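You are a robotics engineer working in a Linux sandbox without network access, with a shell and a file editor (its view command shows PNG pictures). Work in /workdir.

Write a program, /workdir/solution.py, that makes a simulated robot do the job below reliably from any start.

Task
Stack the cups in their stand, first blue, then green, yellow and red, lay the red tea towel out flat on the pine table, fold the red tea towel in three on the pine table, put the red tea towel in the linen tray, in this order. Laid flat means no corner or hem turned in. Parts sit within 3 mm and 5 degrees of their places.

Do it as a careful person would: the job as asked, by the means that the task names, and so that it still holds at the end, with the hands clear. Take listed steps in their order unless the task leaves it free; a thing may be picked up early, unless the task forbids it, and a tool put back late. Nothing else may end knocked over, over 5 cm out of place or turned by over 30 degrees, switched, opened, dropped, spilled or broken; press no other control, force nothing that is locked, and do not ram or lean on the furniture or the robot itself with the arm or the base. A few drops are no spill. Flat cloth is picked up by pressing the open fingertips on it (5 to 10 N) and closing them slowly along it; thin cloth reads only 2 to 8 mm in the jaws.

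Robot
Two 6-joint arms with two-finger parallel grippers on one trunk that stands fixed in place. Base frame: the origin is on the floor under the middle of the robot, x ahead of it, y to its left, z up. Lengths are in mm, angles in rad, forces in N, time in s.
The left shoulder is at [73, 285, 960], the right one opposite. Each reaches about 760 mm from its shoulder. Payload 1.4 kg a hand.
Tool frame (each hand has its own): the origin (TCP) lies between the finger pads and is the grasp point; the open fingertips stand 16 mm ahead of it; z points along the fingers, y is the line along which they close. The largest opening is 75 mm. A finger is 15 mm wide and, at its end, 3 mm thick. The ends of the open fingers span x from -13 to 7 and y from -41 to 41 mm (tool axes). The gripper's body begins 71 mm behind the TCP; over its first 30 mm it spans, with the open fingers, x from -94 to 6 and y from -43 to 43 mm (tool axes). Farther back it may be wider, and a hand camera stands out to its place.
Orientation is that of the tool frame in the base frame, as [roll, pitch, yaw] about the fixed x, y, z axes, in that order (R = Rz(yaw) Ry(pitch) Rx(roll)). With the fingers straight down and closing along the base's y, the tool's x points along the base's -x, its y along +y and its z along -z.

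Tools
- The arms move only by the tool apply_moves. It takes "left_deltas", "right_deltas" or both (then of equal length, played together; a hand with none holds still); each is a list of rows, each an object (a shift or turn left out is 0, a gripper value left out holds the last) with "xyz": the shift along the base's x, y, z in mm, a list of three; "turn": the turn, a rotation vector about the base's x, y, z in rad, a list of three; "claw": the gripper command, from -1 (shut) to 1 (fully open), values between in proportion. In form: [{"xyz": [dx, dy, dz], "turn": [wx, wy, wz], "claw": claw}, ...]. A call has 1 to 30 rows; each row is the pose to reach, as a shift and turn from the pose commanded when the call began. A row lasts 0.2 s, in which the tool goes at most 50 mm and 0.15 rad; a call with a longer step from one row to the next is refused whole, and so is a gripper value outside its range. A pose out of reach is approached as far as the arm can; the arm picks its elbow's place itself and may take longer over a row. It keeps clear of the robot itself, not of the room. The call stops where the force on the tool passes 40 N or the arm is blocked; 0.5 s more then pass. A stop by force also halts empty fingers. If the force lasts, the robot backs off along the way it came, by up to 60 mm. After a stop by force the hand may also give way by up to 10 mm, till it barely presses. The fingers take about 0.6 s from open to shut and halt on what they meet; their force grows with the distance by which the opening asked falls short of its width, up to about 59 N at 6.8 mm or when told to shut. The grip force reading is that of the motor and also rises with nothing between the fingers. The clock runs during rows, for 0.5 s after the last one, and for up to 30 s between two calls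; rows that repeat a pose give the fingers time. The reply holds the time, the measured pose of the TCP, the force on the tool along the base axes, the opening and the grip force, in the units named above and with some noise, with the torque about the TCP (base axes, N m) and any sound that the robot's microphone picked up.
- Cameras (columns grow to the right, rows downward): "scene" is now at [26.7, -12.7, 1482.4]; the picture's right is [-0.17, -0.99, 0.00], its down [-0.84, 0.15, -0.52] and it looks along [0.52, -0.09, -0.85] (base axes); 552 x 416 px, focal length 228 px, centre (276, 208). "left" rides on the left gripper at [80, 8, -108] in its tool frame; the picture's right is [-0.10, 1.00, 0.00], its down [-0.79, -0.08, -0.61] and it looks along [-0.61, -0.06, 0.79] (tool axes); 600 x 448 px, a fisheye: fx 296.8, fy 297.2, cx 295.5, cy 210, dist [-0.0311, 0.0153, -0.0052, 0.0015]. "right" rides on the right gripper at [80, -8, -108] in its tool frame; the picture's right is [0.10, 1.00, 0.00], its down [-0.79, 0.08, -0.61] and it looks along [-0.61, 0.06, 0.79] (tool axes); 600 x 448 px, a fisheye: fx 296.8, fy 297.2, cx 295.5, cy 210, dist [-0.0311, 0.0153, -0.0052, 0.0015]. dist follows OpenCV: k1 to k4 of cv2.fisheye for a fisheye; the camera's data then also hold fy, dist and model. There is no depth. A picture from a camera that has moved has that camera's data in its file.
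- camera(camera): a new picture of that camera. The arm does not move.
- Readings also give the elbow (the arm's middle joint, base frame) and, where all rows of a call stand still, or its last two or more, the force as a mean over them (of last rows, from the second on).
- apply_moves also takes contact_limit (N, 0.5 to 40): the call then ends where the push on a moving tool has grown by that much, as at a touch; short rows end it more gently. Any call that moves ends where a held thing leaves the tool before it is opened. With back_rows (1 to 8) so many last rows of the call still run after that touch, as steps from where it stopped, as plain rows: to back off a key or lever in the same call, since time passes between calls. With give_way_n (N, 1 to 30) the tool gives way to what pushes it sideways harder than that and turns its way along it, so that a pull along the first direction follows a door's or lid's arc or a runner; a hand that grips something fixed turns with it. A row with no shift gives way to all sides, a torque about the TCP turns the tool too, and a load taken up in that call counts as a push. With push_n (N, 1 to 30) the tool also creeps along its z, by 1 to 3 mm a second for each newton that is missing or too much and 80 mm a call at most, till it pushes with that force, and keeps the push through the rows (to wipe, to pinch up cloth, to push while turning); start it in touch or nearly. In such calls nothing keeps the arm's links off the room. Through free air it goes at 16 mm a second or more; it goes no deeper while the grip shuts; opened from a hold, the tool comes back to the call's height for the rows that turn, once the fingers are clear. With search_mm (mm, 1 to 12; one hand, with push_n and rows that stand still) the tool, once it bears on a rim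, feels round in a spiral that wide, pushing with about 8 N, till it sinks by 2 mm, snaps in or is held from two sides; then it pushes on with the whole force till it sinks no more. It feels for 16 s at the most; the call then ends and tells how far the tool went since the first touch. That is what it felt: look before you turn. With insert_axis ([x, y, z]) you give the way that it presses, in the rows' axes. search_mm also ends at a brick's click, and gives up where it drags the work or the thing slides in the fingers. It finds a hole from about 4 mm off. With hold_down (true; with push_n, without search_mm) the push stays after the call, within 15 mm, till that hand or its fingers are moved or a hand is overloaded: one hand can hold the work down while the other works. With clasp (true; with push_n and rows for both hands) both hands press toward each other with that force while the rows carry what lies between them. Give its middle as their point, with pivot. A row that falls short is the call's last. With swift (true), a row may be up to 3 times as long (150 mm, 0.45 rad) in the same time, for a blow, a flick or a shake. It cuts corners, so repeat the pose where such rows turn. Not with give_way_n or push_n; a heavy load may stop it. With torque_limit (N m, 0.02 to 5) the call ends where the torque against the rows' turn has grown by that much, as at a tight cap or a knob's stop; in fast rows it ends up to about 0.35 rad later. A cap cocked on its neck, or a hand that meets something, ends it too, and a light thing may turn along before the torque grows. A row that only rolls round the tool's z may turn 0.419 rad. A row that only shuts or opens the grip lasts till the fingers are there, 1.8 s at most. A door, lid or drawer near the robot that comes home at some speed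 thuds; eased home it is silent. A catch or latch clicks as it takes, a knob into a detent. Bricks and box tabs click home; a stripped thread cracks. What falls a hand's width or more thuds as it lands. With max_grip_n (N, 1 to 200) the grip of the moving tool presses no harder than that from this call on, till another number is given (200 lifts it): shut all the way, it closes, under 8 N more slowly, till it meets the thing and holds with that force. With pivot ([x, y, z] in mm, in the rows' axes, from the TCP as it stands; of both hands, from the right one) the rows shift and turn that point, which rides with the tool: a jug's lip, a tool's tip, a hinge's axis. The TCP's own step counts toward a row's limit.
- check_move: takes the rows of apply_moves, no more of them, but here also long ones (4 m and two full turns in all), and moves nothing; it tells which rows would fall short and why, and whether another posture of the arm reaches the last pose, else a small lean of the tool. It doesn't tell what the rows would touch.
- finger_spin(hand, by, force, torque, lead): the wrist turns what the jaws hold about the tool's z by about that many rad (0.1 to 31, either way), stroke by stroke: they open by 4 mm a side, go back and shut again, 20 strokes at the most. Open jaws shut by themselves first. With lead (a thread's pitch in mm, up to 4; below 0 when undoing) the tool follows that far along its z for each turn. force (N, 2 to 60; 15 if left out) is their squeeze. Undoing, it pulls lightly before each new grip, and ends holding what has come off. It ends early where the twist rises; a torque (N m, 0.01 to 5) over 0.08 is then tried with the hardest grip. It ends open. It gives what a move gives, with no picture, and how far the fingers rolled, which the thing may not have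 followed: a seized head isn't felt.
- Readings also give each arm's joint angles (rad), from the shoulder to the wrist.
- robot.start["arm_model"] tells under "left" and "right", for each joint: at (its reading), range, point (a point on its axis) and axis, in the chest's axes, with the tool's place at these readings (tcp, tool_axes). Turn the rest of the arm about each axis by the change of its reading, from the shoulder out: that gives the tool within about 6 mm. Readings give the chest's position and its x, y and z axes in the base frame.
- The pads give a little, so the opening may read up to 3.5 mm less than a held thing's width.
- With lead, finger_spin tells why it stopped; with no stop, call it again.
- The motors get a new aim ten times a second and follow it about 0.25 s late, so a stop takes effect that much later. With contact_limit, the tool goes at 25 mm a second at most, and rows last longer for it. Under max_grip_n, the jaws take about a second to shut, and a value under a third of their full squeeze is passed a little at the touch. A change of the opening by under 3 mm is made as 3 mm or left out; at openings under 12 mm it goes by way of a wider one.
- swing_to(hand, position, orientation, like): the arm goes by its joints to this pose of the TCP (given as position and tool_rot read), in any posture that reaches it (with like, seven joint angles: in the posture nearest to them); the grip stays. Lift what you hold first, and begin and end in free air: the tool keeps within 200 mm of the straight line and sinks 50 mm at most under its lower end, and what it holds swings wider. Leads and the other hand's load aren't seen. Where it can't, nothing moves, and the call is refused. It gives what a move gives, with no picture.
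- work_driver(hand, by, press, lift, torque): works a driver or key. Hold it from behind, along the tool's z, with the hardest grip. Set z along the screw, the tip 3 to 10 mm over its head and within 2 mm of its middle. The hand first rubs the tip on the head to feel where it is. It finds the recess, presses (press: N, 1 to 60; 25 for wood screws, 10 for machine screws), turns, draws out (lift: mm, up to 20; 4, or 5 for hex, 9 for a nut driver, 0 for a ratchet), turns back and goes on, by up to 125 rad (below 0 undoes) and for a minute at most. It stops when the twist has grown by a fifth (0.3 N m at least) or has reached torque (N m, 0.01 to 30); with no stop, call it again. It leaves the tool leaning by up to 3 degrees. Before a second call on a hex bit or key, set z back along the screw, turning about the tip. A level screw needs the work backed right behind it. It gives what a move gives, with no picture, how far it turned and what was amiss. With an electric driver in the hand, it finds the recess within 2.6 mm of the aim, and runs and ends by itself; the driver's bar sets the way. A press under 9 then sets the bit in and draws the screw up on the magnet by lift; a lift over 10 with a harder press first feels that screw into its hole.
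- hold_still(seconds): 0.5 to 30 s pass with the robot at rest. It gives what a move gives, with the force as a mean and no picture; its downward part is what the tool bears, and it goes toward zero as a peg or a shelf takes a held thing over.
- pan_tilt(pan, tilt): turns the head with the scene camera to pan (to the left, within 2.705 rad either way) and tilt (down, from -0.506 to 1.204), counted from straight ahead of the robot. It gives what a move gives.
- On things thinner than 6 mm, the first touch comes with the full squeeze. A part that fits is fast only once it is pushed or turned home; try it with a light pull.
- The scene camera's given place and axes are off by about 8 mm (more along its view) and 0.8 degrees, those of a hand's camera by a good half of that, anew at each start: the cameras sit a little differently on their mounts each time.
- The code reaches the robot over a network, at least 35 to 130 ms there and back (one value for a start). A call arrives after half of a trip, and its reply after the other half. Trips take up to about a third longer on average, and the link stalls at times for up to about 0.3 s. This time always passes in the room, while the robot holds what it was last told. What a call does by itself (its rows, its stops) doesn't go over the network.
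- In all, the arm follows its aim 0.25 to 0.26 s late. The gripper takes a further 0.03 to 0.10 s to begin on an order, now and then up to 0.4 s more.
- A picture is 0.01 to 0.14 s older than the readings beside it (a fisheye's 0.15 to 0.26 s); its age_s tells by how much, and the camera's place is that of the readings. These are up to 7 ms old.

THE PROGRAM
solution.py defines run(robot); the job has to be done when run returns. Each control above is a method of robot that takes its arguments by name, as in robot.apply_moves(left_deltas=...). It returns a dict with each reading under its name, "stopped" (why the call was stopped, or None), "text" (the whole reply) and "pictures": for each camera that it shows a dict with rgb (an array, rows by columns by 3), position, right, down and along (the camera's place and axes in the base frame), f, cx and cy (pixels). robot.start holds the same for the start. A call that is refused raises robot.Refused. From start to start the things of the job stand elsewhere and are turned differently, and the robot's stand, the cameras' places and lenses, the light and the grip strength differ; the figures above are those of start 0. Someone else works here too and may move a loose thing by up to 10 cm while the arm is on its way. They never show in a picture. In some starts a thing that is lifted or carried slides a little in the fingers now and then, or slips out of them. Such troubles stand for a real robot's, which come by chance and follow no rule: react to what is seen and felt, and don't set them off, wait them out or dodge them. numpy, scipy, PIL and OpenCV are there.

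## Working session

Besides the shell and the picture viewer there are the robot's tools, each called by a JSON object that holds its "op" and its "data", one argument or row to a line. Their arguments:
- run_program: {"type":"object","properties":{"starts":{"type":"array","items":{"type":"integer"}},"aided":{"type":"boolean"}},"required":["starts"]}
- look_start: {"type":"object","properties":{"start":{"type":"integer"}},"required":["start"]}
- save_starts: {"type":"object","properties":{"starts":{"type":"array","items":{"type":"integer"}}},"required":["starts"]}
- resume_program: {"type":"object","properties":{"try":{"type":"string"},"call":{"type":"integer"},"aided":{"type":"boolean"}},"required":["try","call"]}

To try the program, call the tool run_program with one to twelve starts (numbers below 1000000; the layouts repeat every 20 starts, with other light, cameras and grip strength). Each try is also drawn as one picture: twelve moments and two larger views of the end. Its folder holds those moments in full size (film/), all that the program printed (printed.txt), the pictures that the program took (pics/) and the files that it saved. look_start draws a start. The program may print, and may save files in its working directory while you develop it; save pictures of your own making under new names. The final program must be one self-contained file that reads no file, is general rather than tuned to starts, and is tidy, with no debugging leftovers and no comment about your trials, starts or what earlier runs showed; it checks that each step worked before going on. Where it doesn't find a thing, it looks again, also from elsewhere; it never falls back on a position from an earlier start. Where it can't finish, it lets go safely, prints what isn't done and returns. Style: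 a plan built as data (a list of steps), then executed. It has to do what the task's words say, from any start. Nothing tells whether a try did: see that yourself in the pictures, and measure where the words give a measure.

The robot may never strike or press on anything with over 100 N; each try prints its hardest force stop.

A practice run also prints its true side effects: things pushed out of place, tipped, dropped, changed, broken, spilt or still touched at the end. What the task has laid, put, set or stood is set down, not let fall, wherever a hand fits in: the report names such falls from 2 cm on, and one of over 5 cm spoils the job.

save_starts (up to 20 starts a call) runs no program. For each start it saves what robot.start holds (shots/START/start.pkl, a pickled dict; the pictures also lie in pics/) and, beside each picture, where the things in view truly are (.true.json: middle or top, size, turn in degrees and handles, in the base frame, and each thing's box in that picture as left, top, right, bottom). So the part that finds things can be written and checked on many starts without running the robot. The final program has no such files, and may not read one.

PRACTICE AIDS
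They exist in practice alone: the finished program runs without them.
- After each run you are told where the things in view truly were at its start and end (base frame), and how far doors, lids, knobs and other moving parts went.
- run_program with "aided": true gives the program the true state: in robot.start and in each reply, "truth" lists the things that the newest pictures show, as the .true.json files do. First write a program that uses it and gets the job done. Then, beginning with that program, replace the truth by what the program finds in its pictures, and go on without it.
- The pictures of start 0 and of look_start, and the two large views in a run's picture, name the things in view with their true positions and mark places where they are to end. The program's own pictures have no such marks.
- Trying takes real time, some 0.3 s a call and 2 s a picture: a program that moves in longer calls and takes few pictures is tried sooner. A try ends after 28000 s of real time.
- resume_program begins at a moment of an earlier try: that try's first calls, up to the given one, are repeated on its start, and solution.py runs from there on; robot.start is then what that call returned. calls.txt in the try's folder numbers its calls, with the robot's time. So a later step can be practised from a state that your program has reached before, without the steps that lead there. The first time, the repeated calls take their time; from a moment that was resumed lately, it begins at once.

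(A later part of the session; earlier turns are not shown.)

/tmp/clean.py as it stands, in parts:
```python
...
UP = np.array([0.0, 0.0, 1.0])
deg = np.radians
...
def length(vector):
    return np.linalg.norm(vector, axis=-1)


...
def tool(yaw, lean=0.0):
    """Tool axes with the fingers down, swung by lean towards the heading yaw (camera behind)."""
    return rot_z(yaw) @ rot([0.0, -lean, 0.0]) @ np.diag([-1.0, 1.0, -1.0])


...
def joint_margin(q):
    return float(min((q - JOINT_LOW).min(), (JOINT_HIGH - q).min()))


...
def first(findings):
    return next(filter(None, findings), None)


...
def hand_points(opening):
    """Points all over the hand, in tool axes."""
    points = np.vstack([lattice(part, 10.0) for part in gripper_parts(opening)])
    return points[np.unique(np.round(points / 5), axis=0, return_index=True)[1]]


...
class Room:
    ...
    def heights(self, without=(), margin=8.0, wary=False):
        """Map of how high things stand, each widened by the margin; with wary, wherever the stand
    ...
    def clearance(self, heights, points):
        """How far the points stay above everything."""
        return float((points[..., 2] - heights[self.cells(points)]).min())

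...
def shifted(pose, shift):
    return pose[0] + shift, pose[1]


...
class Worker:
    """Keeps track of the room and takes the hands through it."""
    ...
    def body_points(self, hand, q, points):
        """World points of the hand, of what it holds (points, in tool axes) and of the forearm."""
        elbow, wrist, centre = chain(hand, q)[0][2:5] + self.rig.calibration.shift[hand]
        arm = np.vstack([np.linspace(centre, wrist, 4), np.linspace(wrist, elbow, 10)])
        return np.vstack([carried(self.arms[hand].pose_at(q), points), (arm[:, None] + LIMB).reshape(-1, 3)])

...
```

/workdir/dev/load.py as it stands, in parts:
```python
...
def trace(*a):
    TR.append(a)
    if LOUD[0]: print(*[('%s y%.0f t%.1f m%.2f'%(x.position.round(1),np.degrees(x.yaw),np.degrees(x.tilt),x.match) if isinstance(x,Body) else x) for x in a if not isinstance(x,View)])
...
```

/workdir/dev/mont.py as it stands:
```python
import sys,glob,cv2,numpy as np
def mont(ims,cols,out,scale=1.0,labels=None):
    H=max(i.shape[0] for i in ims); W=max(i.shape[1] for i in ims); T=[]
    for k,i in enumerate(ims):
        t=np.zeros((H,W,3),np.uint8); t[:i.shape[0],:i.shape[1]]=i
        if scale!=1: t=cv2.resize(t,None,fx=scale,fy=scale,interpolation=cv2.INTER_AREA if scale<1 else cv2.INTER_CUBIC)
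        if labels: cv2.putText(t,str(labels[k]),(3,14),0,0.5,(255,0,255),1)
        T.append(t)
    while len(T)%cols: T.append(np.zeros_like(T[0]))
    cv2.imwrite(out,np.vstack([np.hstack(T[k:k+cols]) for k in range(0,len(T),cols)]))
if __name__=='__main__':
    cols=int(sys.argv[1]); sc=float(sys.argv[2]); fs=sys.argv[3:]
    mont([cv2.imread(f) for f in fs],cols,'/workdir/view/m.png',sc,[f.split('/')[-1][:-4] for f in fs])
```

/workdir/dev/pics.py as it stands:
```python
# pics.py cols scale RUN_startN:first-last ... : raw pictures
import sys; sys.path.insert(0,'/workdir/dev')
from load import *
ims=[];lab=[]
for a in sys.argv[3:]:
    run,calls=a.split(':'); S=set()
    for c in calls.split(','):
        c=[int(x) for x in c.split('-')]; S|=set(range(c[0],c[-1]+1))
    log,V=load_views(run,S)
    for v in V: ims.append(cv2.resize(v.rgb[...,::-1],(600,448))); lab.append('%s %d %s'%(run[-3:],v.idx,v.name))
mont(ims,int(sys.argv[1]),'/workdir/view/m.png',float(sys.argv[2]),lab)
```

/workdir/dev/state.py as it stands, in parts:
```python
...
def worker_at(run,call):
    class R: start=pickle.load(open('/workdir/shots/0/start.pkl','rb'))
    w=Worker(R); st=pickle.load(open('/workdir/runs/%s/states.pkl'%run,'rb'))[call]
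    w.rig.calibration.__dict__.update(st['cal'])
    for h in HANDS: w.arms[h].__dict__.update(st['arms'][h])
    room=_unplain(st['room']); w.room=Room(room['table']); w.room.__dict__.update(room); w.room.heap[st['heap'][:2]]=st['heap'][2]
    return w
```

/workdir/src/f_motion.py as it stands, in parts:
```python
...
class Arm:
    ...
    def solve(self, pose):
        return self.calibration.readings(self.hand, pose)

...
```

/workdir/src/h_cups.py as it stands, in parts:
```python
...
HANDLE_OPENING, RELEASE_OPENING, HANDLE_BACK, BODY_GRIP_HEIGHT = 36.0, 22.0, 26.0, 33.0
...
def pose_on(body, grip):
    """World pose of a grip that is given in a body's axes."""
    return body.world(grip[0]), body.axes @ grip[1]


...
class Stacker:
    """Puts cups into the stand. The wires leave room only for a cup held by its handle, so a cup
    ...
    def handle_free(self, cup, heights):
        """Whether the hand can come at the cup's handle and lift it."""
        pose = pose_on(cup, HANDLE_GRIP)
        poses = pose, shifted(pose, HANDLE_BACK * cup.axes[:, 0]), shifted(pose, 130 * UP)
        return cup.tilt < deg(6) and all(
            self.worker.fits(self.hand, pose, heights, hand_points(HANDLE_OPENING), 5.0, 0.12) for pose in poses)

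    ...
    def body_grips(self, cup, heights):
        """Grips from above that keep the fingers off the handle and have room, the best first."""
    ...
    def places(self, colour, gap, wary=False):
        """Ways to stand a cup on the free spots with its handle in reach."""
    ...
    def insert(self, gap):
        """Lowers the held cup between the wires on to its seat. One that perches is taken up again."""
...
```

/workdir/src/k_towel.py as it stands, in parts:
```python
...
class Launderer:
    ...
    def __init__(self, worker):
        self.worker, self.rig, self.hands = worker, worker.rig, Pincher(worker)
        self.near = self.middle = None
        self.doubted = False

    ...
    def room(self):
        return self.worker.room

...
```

```bash
cd /workdir; cat src/e_room.py; sed -n 1,149p src/a_geometry.py | grep -n -A28 "def gripper_parts"
```

```text
# ---------------------------------------------------------------- free space

CELL, HEAP_TOP = 4.0, 84.0
MOUNT_FRONT, MOUNT_SIDE, MOUNT_TOP, ROOM_LEFT = 152.0, 440.0, 925.0, 660.0
HAND_KNOTS = np.array([[-44.0, 0, -75], [0, 0, 0], [-20, 0, -125], [85, 0, -122]])
KNOT_RADII = np.array([60.0, 65, 70, 70, 72, 48, 48, 42])
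CUP_HULL = np.vstack([rings(((12, 0), (22, 0), (27, 7), (27, 46), (14, 46)), 36), HANDLE_LINE + [2.5, 0, 2.5]])


@lru_cache(maxsize=None)
def hand_points(opening):
    """Points all over the hand, in tool axes."""
    points = np.vstack([lattice(part, 10.0) for part in gripper_parts(opening)])
    return points[np.unique(np.round(points / 5), axis=0, return_index=True)[1]]


def carried(pose, points):
    return pose[0] + points @ pose[1].T


def limbs(hand, q):
    """The arm, the hand and its camera as a string of balls: their middles and their radii."""
    joints, _, *pose = chain(hand, q)
    knots = np.c_[np.vstack([joints[1:5], carried(pose, HAND_KNOTS)]), KNOT_RADII]
    balls = np.vstack([np.linspace(one, other, 8) for one, other in zip(knots, knots[1:])])
    return balls[:, :3], balls[:, 3]


def arm_gap(hand, q, other_q):
    """How much room an arm leaves to the other one, beyond what the robot insists on."""
    (own, own_radii), (other, other_radii) = limbs(hand, q), limbs(OTHER[hand], other_q)
    return float((cdist(own, other) - own_radii[:, None] - other_radii).min())


def cloth_mask(view):
    """1 where the picture shows red things, the towel's pale stripes included."""
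    red = cv2.morphologyEx((redness(view) > 0.2).astype(np.float32), cv2.MORPH_OPEN, np.ones((2, 2), np.uint8))
    size = 15 if view.fisheye else 7
    return cv2.morphologyEx(red, cv2.MORPH_CLOSE, cv2.getStructuringElement(cv2.MORPH_ELLIPSE, (size, size)))


class Room:
    """Where the things on the table are, and the space that they leave for the hands.

    cups holds the loose cups; stacked tells, for those in the stand, the gap that the handle is in."""

    def __init__(self, table):
        self.table, self.board, self.tray, self.stand = table, None, None, None
        self.cups, self.stacked = {}, {}
        self.grid = Slab(np.array([450.0, 0.0]), 0.0, np.array([500.0, 850.0]), TABLE_Z).grid(CELL)
        self.heap = np.zeros(self.grid.shape[:2])

    def seat(self, gap, height):
        """A cup on the stand's axis with its handle in the given gap between the wires."""
        return Body(at_height(self.stand.position, TABLE_Z + height), rot_z(self.stand.yaw + gap * np.pi / 2))

    def pile(self):
        return {colour: self.seat(gap, seat_height(storey)) for storey, (colour, gap) in enumerate(self.stacked.items())}

    def all_cups(self):
        return {**self.cups, **self.pile()}

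    def move_stand(self, stand):
        """Takes over a new place of the stand, unless it only repeats what closer looks have shown."""
        old = self.stand or stand
        turn = wrap(4 * (stand.yaw - old.yaw)) / 4
        moved = length(level(stand.position - old.position)) > 7 or abs(turn) > deg(10)
        self.stand = Body(stand.position, rot_z(old.yaw + turn)) if moved else old

    def cells(self, points):
        index = np.round((points[..., :2] - self.grid[0, 0, :2]) / CELL).astype(int)
        return tuple(np.moveaxis(np.clip(index, 0, np.array(self.heap.shape) - 1), -1, 0))

    def floor(self, points):
        """Height of the table, the board or the tray's floor under points."""
        on_board, in_tray = (slab is not None and slab.outside(points) < 0 for slab in (self.board, self.tray))
        return np.where(on_board, BOARD_TOP, np.where(in_tray, TRAY_FLOOR, TABLE_Z))

    def heights(self, without=(), margin=8.0, wary=False):
        """Map of how high things stand, each widened by the margin; with wary, wherever the stand
        may have been moved to counts as taken."""
        heights = np.where(self.table.outside(self.grid) < 0, self.floor(self.grid), 0.0)
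        heights[self.table.local(self.grid)[..., 0] > TABLE_HALF[0] + 10] = 2000
        heights[self.grid[..., 1] > ROOM_LEFT] = 2000
        heights[(self.grid[..., 0] < MOUNT_FRONT) & (np.abs(self.grid[..., 1]) < MOUNT_SIDE)] = MOUNT_TOP
        if self.tray and "tray" not in without:
            outside = self.tray.outside(self.grid)
            heights[outside < 6] = np.where(outside > -14, TRAY_TOP, TRAY_FLOOR)[outside < 6]
        if "towel" not in without:
            heights = np.maximum(heights, np.where(self.heap > 0, TABLE_Z + self.heap, 0))
        solids = [cup.world(CUP_HULL) for colour, cup in self.cups.items() if colour not in without]
        if self.stand and "stand" not in without:
            solids += [cup.world(CUP_HULL) for cup in self.pile().values()]
            near = length(level(self.grid - self.stand.position)) < (STAND_RADIUS + 100 if wary else STAND_RADIUS - 2)
            heights[near] = np.maximum(heights[near], TABLE_Z + max(STAND_HEIGHT, seat_height(len(self.stacked)) + 7))
        for points in solids:
            np.maximum.at(heights, self.cells(points), points[:, 2])
        reach = int(round(margin / CELL))
        return cv2.dilate(heights, cv2.getStructuringElement(cv2.MORPH_ELLIPSE, (2 * reach + 1,) * 2))

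    def clearance(self, heights, points):
        """How far the points stay above everything."""
        return float((points[..., 2] - heights[self.cells(points)]).min())

    def find_heap(self, views):
        """Carves the towel's heap out of the views, as a map of heights."""
        layers, on_table = np.arange(4.0, HEAP_TOP, 8.0), self.table.outside(self.grid) < 30
        red, seen = np.zeros((2, len(layers), on_table.sum()))
        for view in views:
            clear, cloth = clear_of(view, [cup.world(CUP_HULL) for cup in self.all_cups().values()]), cloth_mask(view)
            for index, height in enumerate(layers):
                pixels = view.project(self.grid[on_table] + height * UP)
                shown = sample(clear, pixels) > 0.99
                red[index] += shown * sample(cloth, pixels)
                seen[index] += shown
        self.heap[:] = 0
        self.heap[on_table] = (((red > 0.8 * seen) & (seen >= 2)) * (layers[:, None] + 4)).max(0)
        self.heap *= largest(ndimage.binary_opening(self.heap > 0, iterations=2))


def largest(mask):
    """The largest connected part of a mask, its holes filled."""
    labels, count = ndimage.label(mask)
    if not count:
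        return mask > 0
    return ndimage.binary_fill_holes(labels == 1 + np.bincount(labels.ravel())[1:].argmax())
```

```bash
cd /workdir; python3 dev/pics.py 4 0.66 051_start203:200,210,220,242,275,305,382,396,414,432,454,476; cat dev/state.py | head -30
```

```text
import sys; sys.path.insert(0,'/workdir/dev')
from load import *
def _unplain(x):
    if isinstance(x,tuple) and len(x)==2 and isinstance(x[0],str) and x[0] in('Body','Slab','Cup'): return globals()[x[0]](**x[1])
    if isinstance(x,dict): return {k:_unplain(v) for k,v in x.items()}
    return x
def worker_at(run,call):
    class R: start=pickle.load(open('/workdir/shots/0/start.pkl','rb'))
    w=Worker(R); st=pickle.load(open('/workdir/runs/%s/states.pkl'%run,'rb'))[call]
    w.rig.calibration.__dict__.update(st['cal'])
    for h in HANDS: w.arms[h].__dict__.update(st['arms'][h])
    room=_unplain(st['room']); w.room=Room(room['table']); w.room.__dict__.update(room); w.room.heap[st['heap'][:2]]=st['heap'][2]
    return w
```

View /workdir/view/m.png

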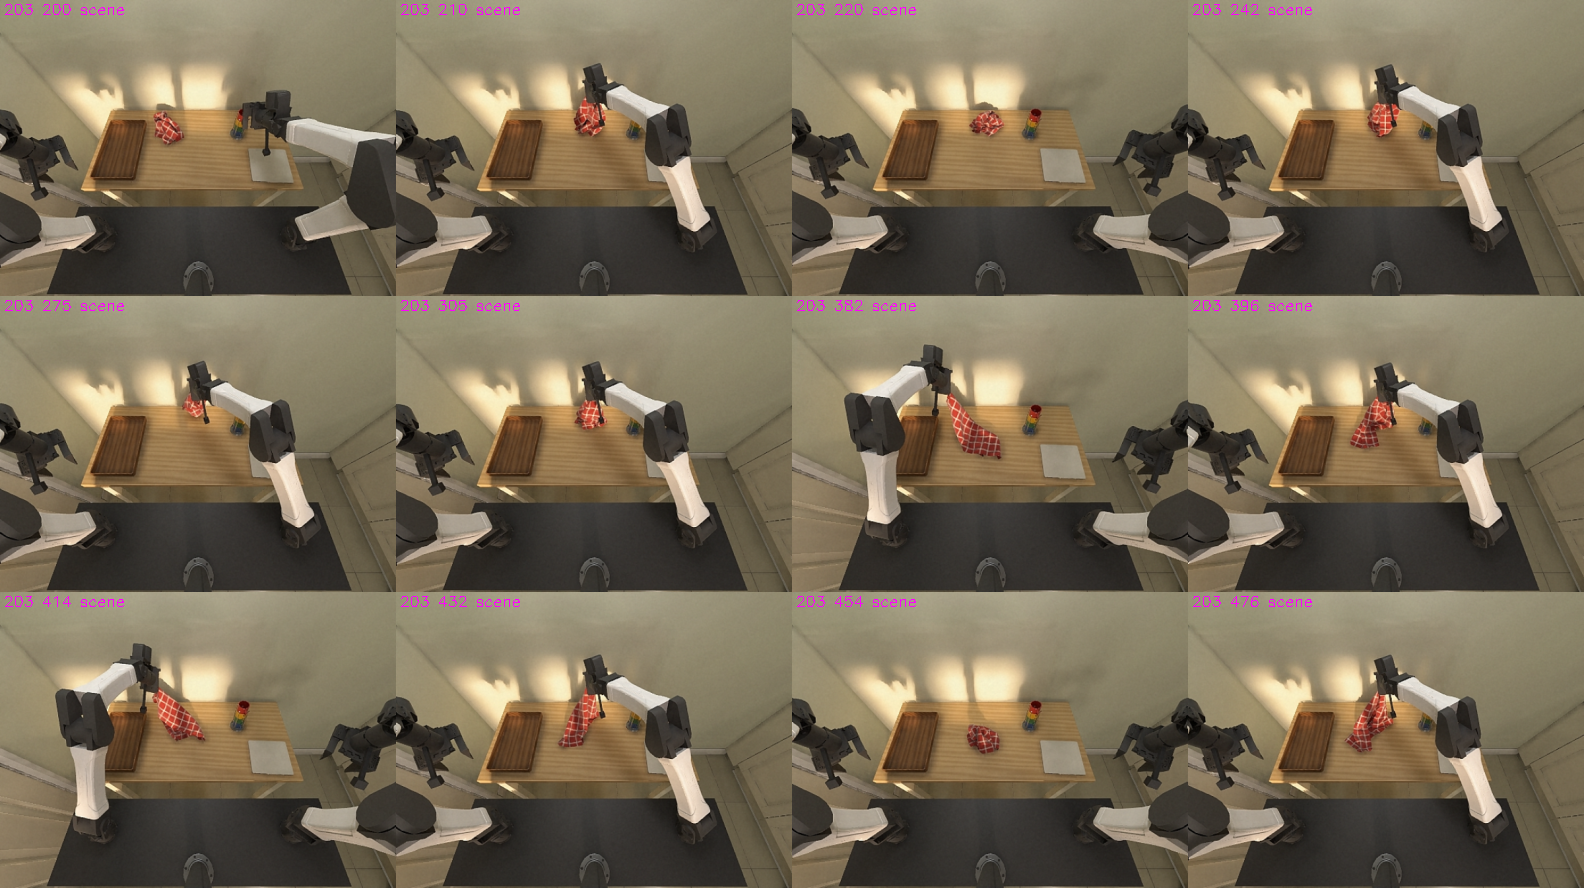

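```bash
cd /workdir; cat > dev/diag.py <<'EOF'
import sys,re,glob; sys.path.insert(0,'/workdir/dev')
from load import *
import pickle
out=[]
for run in sys.argv[1:]:
    d='/workdir/runs/'+run
    D={int(l.split()[0]):float(l.split()[3]) for l in open(d+'/trace.txt') if ' DIAGONAL ' in l}
    f=open(d+'/log.pk2','rb')
    while True:
        try: n,name,kw,r=pickle.load(f)
        except EOFError: break
        if n-1 in D and r.get('truth'):
            t=[t for t in r['truth'] if 'towel' in t['name']]
            if not t: continue
            c=np.array(t[0]['own_corners'],float); L=np.array(r['left_position']); R=np.array(r['right_position'])
            dl,dr=length(c-L),length(c-R)
            print(run[-3:],n,'D%.0f'%D[n-1],'L c%d %3.0f'%(dl.argmin(),dl.min()),'R c%d %3.0f'%(dr.argmin(),dr.min()),'z',c[:,2].astype(int),'open %.1f %.1f'%(r['left_opening'],r['right_opening']))
EOF
python3 dev/diag.py 051_start202 051_start203 051_start208 051_start214 051_start217 051_start219; grep -h DIAGONAL runs/051_start208/trace.txt | cut -d' ' -f1 | tr '\n' ' '
cat > /tmp/c213.py <<'EOF'
import sys,time; sys.path.insert(0,'/workdir/dev')
from state import *
G=Worker.__init__.__globals__
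w=worker_at('051_start213',79); S=Stacker(w,None); room=w.room; cup=room.cups['blue']
print(cup.position,np.degrees(cup.yaw),room.stand.position)
for m in 12,4,0:
    H=room.heights({'blue'},m); print(m,len(S.body_grips(cup,H)), S.handle_free(cup,H))
print(first(S.places('blue',1)))
for turn,lean in product([-40,-25,-10,10,25,40,130,145,160,180,200,215,230],[0,12,24,36,45]):
    grip=BODY_GRIP_HEIGHT*UP,tool(deg(turn),deg(lean)); pose=pose_on(cup,grip); q=S.arm.solve(pose)
    H=room.heights({'blue'},4)
    print(turn,lean,'m%.2f m%.2f'%(joint_margin(q),joint_margin(S.arm.solve(shifted(pose,50*UP)))),'cl %.0f'%room.clearance(H,w.body_points('right',q,hand_points(75.0))),end=' | ' if lean<45 else '\n')
EOF
python3 /tmp/c213.py
```

```text
251 268 285 330 396 413 430 507 524 541 589 [ 632.64 -326.77  741.13] 159.9910508191493 [ 616.24 -238.26  738.36]
12 0 False
4 0 False
0 0 False
Cup(position=array([ 633.28, -368.9 ,  740.  ]), axes=array([[-0.85, -0.53,  0.  ],
       [ 0.53, -0.85,  0.  ],
       [ 0.  ,  0.  ,  1.  ]]), match=np.float64(0.9259111711920479), votes=array([ 0.16,  0.13,  0.07, -0.  , -0.05, -0.09, -0.12, -0.14, -0.14, -0.14, -0.15, -0.17, -0.2 , -0.23, -0.25, -0.24, -0.23, -0.23, -0.23, -0.24, -0.26, -0.29, -0.31, -0.34, -0.37, -0.4 , -0.43,
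       -0.45, -0.48, -0.5 , -0.51, -0.52, -0.53, -0.55, -0.56, -0.58, -0.6 , -0.61, -0.62, -0.63, -0.63, -0.63, -0.63, -0.63, -0.63, -0.63, -0.63, -0.63, -0.63, -0.62, -0.62, -0.62, -0.61, -0.61,
       -0.6 , -0.6 , -0.6 , -0.59, -0.59, -0.59, -0.58, -0.58, -0.57, -0.57, -0.56, -0.55, -0.53, -0.51, -0.49, -0.46, -0.44, -0.41, -0.39, -0.36, -0.33, -0.29, -0.25, -0.21, -0.18, -0.14, -0.11,
       -0.09, -0.07, -0.06, -0.05, -0.04, -0.03, -0.03, -0.03, -0.03, -0.03, -0.04, -0.04, -0.04, -0.05, -0.05, -0.05, -0.06, -0.06, -0.06, -0.07, -0.07, -0.07, -0.07, -0.08, -0.08, -0.09, -0.09,
       -0.09, -0.1 , -0.1 , -0.11, -0.11, -0.11, -0.12, -0.13, -0.14, -0.15, -0.16, -0.18, -0.21, -0.24, -0.27, -0.3 , -0.32, -0.35, -0.37, -0.4 , -0.43, -0.46, -0.49, -0.51, -0.52, -0.53, -0.54,
       -0.54, -0.54, -0.54, -0.55, -0.56, -0.56, -0.56, -0.54, -0.52, -0.5 , -0.49, -0.49, -0.49, -0.49, -0.48, -0.45, -0.44, -0.43, -0.44, -0.47, -0.5 , -0.52, -0.52, -0.49, -0.46, -0.43, -0.42,
       -0.41, -0.39, -0.38, -0.37, -0.34, -0.29, -0.24, -0.18, -0.15, -0.13, -0.1 , -0.04,  0.02,  0.06,  0.07,  0.07,  0.1 ,  0.14]))
-40 0 m-0.37 m-0.42 cl -35 | -40 12 m-0.59 m-0.65 cl 32 | -40 24 m-0.84 m-0.90 cl 97 | -40 36 m-1.13 m-1.17 cl 144 | -40 45 m-1.35 m-1.38 cl 154
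-25 0 m-0.29 m-0.35 cl -66 | -25 12 m-0.60 m-0.66 cl 24 | -25 24 m-0.94 m-0.99 cl 99 | -25 36 m-1.30 m-1.34 cl 142 | -25 45 m-1.57 m-1.59 cl 134
-10 0 m-0.51 m-0.51 cl -86 | -10 12 m-0.61 m-0.67 cl 18 | -10 24 m-1.01 m-1.06 cl 100 | -10 36 m-1.42 m-1.46 cl 159 | -10 45 m-1.72 m-1.74 cl 132
10 0 m-0.89 m-0.89 cl -100 | 10 12 m-0.90 m-0.90 cl 12 | 10 24 m-1.05 m-1.11 cl 111 | 10 36 m-1.50 m-1.53 cl 140 | 10 45 m-1.82 m-1.84 cl 132
25 0 m-1.00 m-1.00 cl -93 | 25 12 m-1.01 m-1.01 cl 12 | 25 24 m-1.05 m-1.10 cl 102 | 25 36 m-1.49 m-1.53 cl 140 | 25 45 m-1.82 m-1.84 cl 132
40 0 m-0.71 m-0.71 cl -77 | 40 12 m-0.75 m-0.75 cl 20 | 40 24 m-1.02 m-1.07 cl 94 | 40 36 m-1.44 m-1.48 cl 141 | 40 45 m-1.75 m-1.77 cl 133
130 0 m-0.71 m-0.77 cl 102 | 130 12 m-0.53 m-0.59 cl 43 | 130 24 m-0.38 m-0.44 cl -8 | 130 36 m-0.25 m-0.30 cl -55 | 130 45 m-0.05 m-0.21 cl -74
145 0 m-0.79 m-0.85 cl 151 | 145 12 m-0.52 m-0.58 cl 42 | 145 24 m-0.27 m-0.33 cl -25 | 145 36 m0.34 m0.23 cl -69 | 145 45 m0.60 m0.54 cl -83
160 0 m-0.86 m-0.92 cl 119 | 160 12 m-0.51 m-0.57 cl 100 | 160 24 m-0.18 m-0.24 cl -62 | 160 36 m0.60 m0.53 cl -89 | 160 45 m0.85 m0.81 cl -94
180 0 m-0.92 m-0.97 cl 92 | 180 12 m-0.50 m-0.56 cl 8 | 180 24 m0.18 m-0.08 cl -93 | 180 36 m0.77 m0.71 cl -103 | 180 45 m1.02 m0.99 cl -110
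200 0 m-0.93 m-0.99 cl 79 | 200 12 m-0.50 m-0.56 cl -12 | 200 24 m0.23 m0.04 cl -104 | 200 36 m0.81 m0.75 cl -107 | 200 45 m1.06 m1.03 cl -109
215 0 m-0.92 m-0.97 cl 73 | 215 12 m-0.50 m-0.56 cl -12 | 215 24 m0.17 m-0.11 cl -98 | 215 36 m0.76 m0.70 cl -90 | 215 45 m1.02 m0.98 cl -90
230 0 m-0.88 m-0.93 cl 66 | 230 12 m-0.51 m-0.57 cl -3 | 230 24 m-0.04 m-0.22 cl -91 | 230 36 m0.65 m0.58 cl -82 | 230 45 m0.90 m0.86 cl -74Traceback (most recent call last):
  File "/workdir/dev/diag.py", line 15, in <module>
    c=np.array(t[0]['own_corners'],float); L=np.array(r['left_position']); R=np.array(r['right_position'])
                                                      ~^^^^^^^^^^^^^^^^^
KeyError: 'left_position'
```

```bash
cd /workdir; grep -n "STAND_RADIUS\|WIRE\b\|WIRE_\|def wire_points" src/*.py | head -20; grep -n -A14 "def gripper_parts" src/*.py; grep -n -A8 "def wire_points" src/d_things.py
sed -i "s/L=np.array(r\['left_position'\]); R=np.array(r\['right_position'\])/L=np.array(P['left_position']); R=np.array(P['right_position'])/; s/r\['left_opening'\],r\['right_opening'\]/P['left_opening'],P['right_opening']/; s/        if n-1 in D and/        if 'left_position' in r: P=r\n        if n-1 in D and/" dev/diag.py; python3 dev/diag.py 051_start202 051_start203 051_start208 051_start214 051_start217 051_start219;  python3 dev/pics.py 4 0.66 051_start208:252,269,286,397,414,431,508,525,542 051_start203:406,423,441
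```

```text
src/d_things.py:10:STAND_RADIUS, STAND_FLOOR, STAND_HEIGHT, WIRE_RADIUS = 40.0, 6.0, 151.0, 2.0
src/d_things.py:11:WIRE_PROFILE = ((6.0, 32.0), (135.0, 32.0), (151.0, 36.5))
src/d_things.py:36:def wire_points(heights):
src/d_things.py:38:    radii = np.interp(heights, *np.transpose(WIRE_PROFILE))
src/d_things.py:389:    on = np.mean([view.look(thin, points + share * WIRE_RADIUS * aside) for share in (-0.6, 0, 0.6)], 0)
src/d_things.py:390:    off = np.minimum(*[view.look(thin, points + side * (WIRE_RADIUS + 2 * pixel) * aside) for side in (1, -1)])
src/d_things.py:398:    aside, flank = unit(np.cross(sight, UP)), WIRE_RADIUS + 1.2 * length(sight) / view.focal[0]
src/e_room.py:96:            near = length(level(self.grid - self.stand.position)) < (STAND_RADIUS + 100 if wary else STAND_RADIUS - 2)
src/b_view.py:133:def gripper_parts(opening):
src/b_view.py-134-    """Corners of the hand's convex parts in tool axes: fingers, palm, wrist, camera and its stalk."""
src/b_view.py-135-    tip = np.array([[7, 0, 16], [7, 3, 16], [-3, 0, 16], [-3, 3, 16], [8, 0, -8], [7, 9, -8], [-26, 0, -8], [-26, 6, -8]])
src/b_view.py-136-    root = np.array([[8, 0, -8], [7, 9, -8], [-26, 0, -8], [-26, 6, -8], [9, 0, -66], [9, 27, -58], [8, 20, -36],
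src/b_view.py-137-                     [-92, 0, -54], [-92, 24, -54]])
src/b_view.py-138-    fingers = [(part + [0, opening / 2, 0]) * [1, side, 1] for part in (tip, root) for side in (1, -1)]
src/b_view.py-139-    return fingers + [box((6, -94), (-45, 45), (-66, -88)), box((-14, -128), (-45, 45), (-140, -215)),
src/b_view.py-140-                      box((-14, -93), (-32, 32), (-85, -140)),
src/b_view.py-141-                      np.array([[x, y, z] for x, z in ((91, -107), (102, -123), (84, -140), (68, -119)) for y in (-22, 22)]),
src/b_view.py-142-                      box((-14, 75), (-12, 12), (-121, -129))]
src/b_view.py-143-
src/b_view.py-144-
src/b_view.py-145-def strongest_step(profiles, offsets, sharpness=0.3):
src/b_view.py-146-    """Where each sampled profile of edge strength peaks, and how strongly."""
src/b_view.py-147-    index = (profiles * np.exp(-sharpness * (offsets / offsets[-1]) ** 2)).argmax(1)
36:def wire_points(heights):
37-    """Points of the stand's four wires at the given heights, in the stand's axes."""
38-    radii = np.interp(heights, *np.transpose(WIRE_PROFILE))
39-    return np.array([heading(np.pi / 4 + k * np.pi / 2) * radii[:, None] + UP * heights[:, None] for k in range(4)])
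40-
41-
42-@dataclass
43-class Body:
44-    """A cup or the stand: the middle of its foot and its axes. A cup's x points to its handle,
202 276 D466 L c2  21 R c0  28 z [1137  972 1146  995] open 3.1 2.5
202 370 D330 L c0  49 R c1  43 z [1100 1115  927  961] open 2.5 4.8
202 387 D357 L c0  47 R c1  84 z [1109 1088 1017  953] open 2.5 2.9
202 405 D388 L c3  33 R c1  98 z [1117 1075 1007 1142] open 4.1 2.8
202 450 D264 L c2  26 R c1 211 z [ 942 1021 1163  865] open 3.0 2.0
202 471 D462 L c2  25 R c0  44 z [1117 1007 1160  958] open 2.9 2.4
203 406 D387 L c1  70 R c3  31 z [ 954 1085 1011 1139] open 2.9 2.9
203 424 D388 L c1  89 R c3  32 z [ 976 1069 1016 1148] open 2.9 2.0
203 442 D382 L c1  22 R c3  33 z [ 977 1161 1035 1148] open 3.2 2.0
203 485 D362 L c2  57 R c3   8 z [ 909 1040 1111 1169] open 2.9 2.6
203 503 D380 L c2  58 R c0  20 z [1151 1019 1107 1054] open 3.2 4.6
203 523 D441 L c2  25 R c0  19 z [1148  955 1140 1059] open 2.6 4.6
203 561 D384 L c1  33 R c3  64 z [ 967 1140 1049 1107] open 3.5 2.3
203 579 D379 L c1  37 R c3  31 z [ 983 1144 1043 1152] open 3.5 2.6
203 598 D405 L c1  28 R c3  50 z [ 984 1136 1028 1121] open 2.9 2.6
208 252 D303 L c3  31 R c1  90 z [1123 1076  908 1129] open 3.0 1.6
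208 269 D364 L c3  30 R c2  39 z [1132 1086 1143 1128] open 3.2 3.7
208 286 D362 L c3  38 R c2  39 z [1114 1087 1147 1130] open 4.8 3.7
208 331 D416 L c0  21 R c2  55 z [1143 1049 1126  945] open 9.9 3.2
208 397 D358 L c3  26 R c2  45 z [1130 1095 1114 1143] open 3.9 3.0
208 414 D351 L c3  28 R c2  28 z [1121 1004 1133 1145] open 3.7 3.2
208 431 D362 L c0  20 R c2  28 z [1152 1001 1134 1130] open 3.2 3.2
208 508 D319 L c1  33 R c3  93 z [ 898 1135 1041 1076] open 3.2 2.5
208 525 D349 L c1  51 R c0  46 z [1109 1112  953 1001] open 2.8 3.2
208 542 D353 L c1  27 R c0  48 z [1108 1147 1121  995] open 3.0 3.0
208 590 D494 L c2  37 R c0  25 z [1134  964 1129 1021] open 2.3 3.7
214 238 D377 L c2  54 R c0  31 z [1128 1115 1109  915] open 4.0 2.5
214 256 D387 L c2  55 R c3  19 z [1124 1103 1108 1138] open 4.0 3.2
214 277 D467 L c1  33 R c3  18 z [ 963 1134  949 1142] open 3.2 2.9
214 341 D433 L c3  95 R c1  23 z [1017 1144  944 1072] open 2.2 2.2
214 478 D417 L c0  44 R c2  24 z [1154  997 1137 1012] open 3.6 4.3
214 546 D496 L c1  42 R c3  29 z [1012 1117  942 1139] open 2.5 2.2
217 213 D377 L c3  37 R c1  89 z [1093 1094  882 1137] open 3.0 1.2
217 232 D411 L c3  36 R c1  34 z [1097 1133 1119 1139] open 2.5 2.5
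217 269 D355 L c3  43 R c1  29 z [1133 1138 1129 1134] open 3.5 2.5
217 286 D355 L c3  42 R c2  22 z [1121 1095 1141 1133] open 3.2 2.5
217 305 D401 L c0  38 R c1  66 z [1133 1104  947  924] open 2.5 2.2
217 342 D354 L c1 117 R c0  28 z [1134 1072 1046  989] open 2.8 4.0
217 360 D378 L c1 123 R c3  12 z [ 955 1111 1056 1150] open 2.8 3.5
217 382 D485 L c1  37 R c3  10 z [ 973 1135 1072 1150] open 2.2 3.5
219 256 D334 L c3  43 R c1 106 z [1057 1072  904 1109] open 3.1 2.0
219 274 D388 L c3  42 R c2  28 z [1060  920 1137 1114] open 3.1 2.7
219 294 D438 L c0  38 R c2  27 z [1123  939 1139 1068] open 2.7 2.7
219 463 D416 L c3  19 R c1  22 z [ 962 1162 1006 1148] open 3.5 2.0
219 586 D364 L c1  46 R c0  34 z [1145 1155 1014 1053] open 3.5 2.3
219 603 D362 L c1  48 R c0  98 z [1075 1152 1019 1069] open 3.5 4.3
219 622 D404 L c2  30 R c0  97 z [1089  983 1127 1092] open 2.3 3.5
219 663 D457 L c1  36 R c3  35 z [ 983 1132  959 1127] open 2.7 3.1
```

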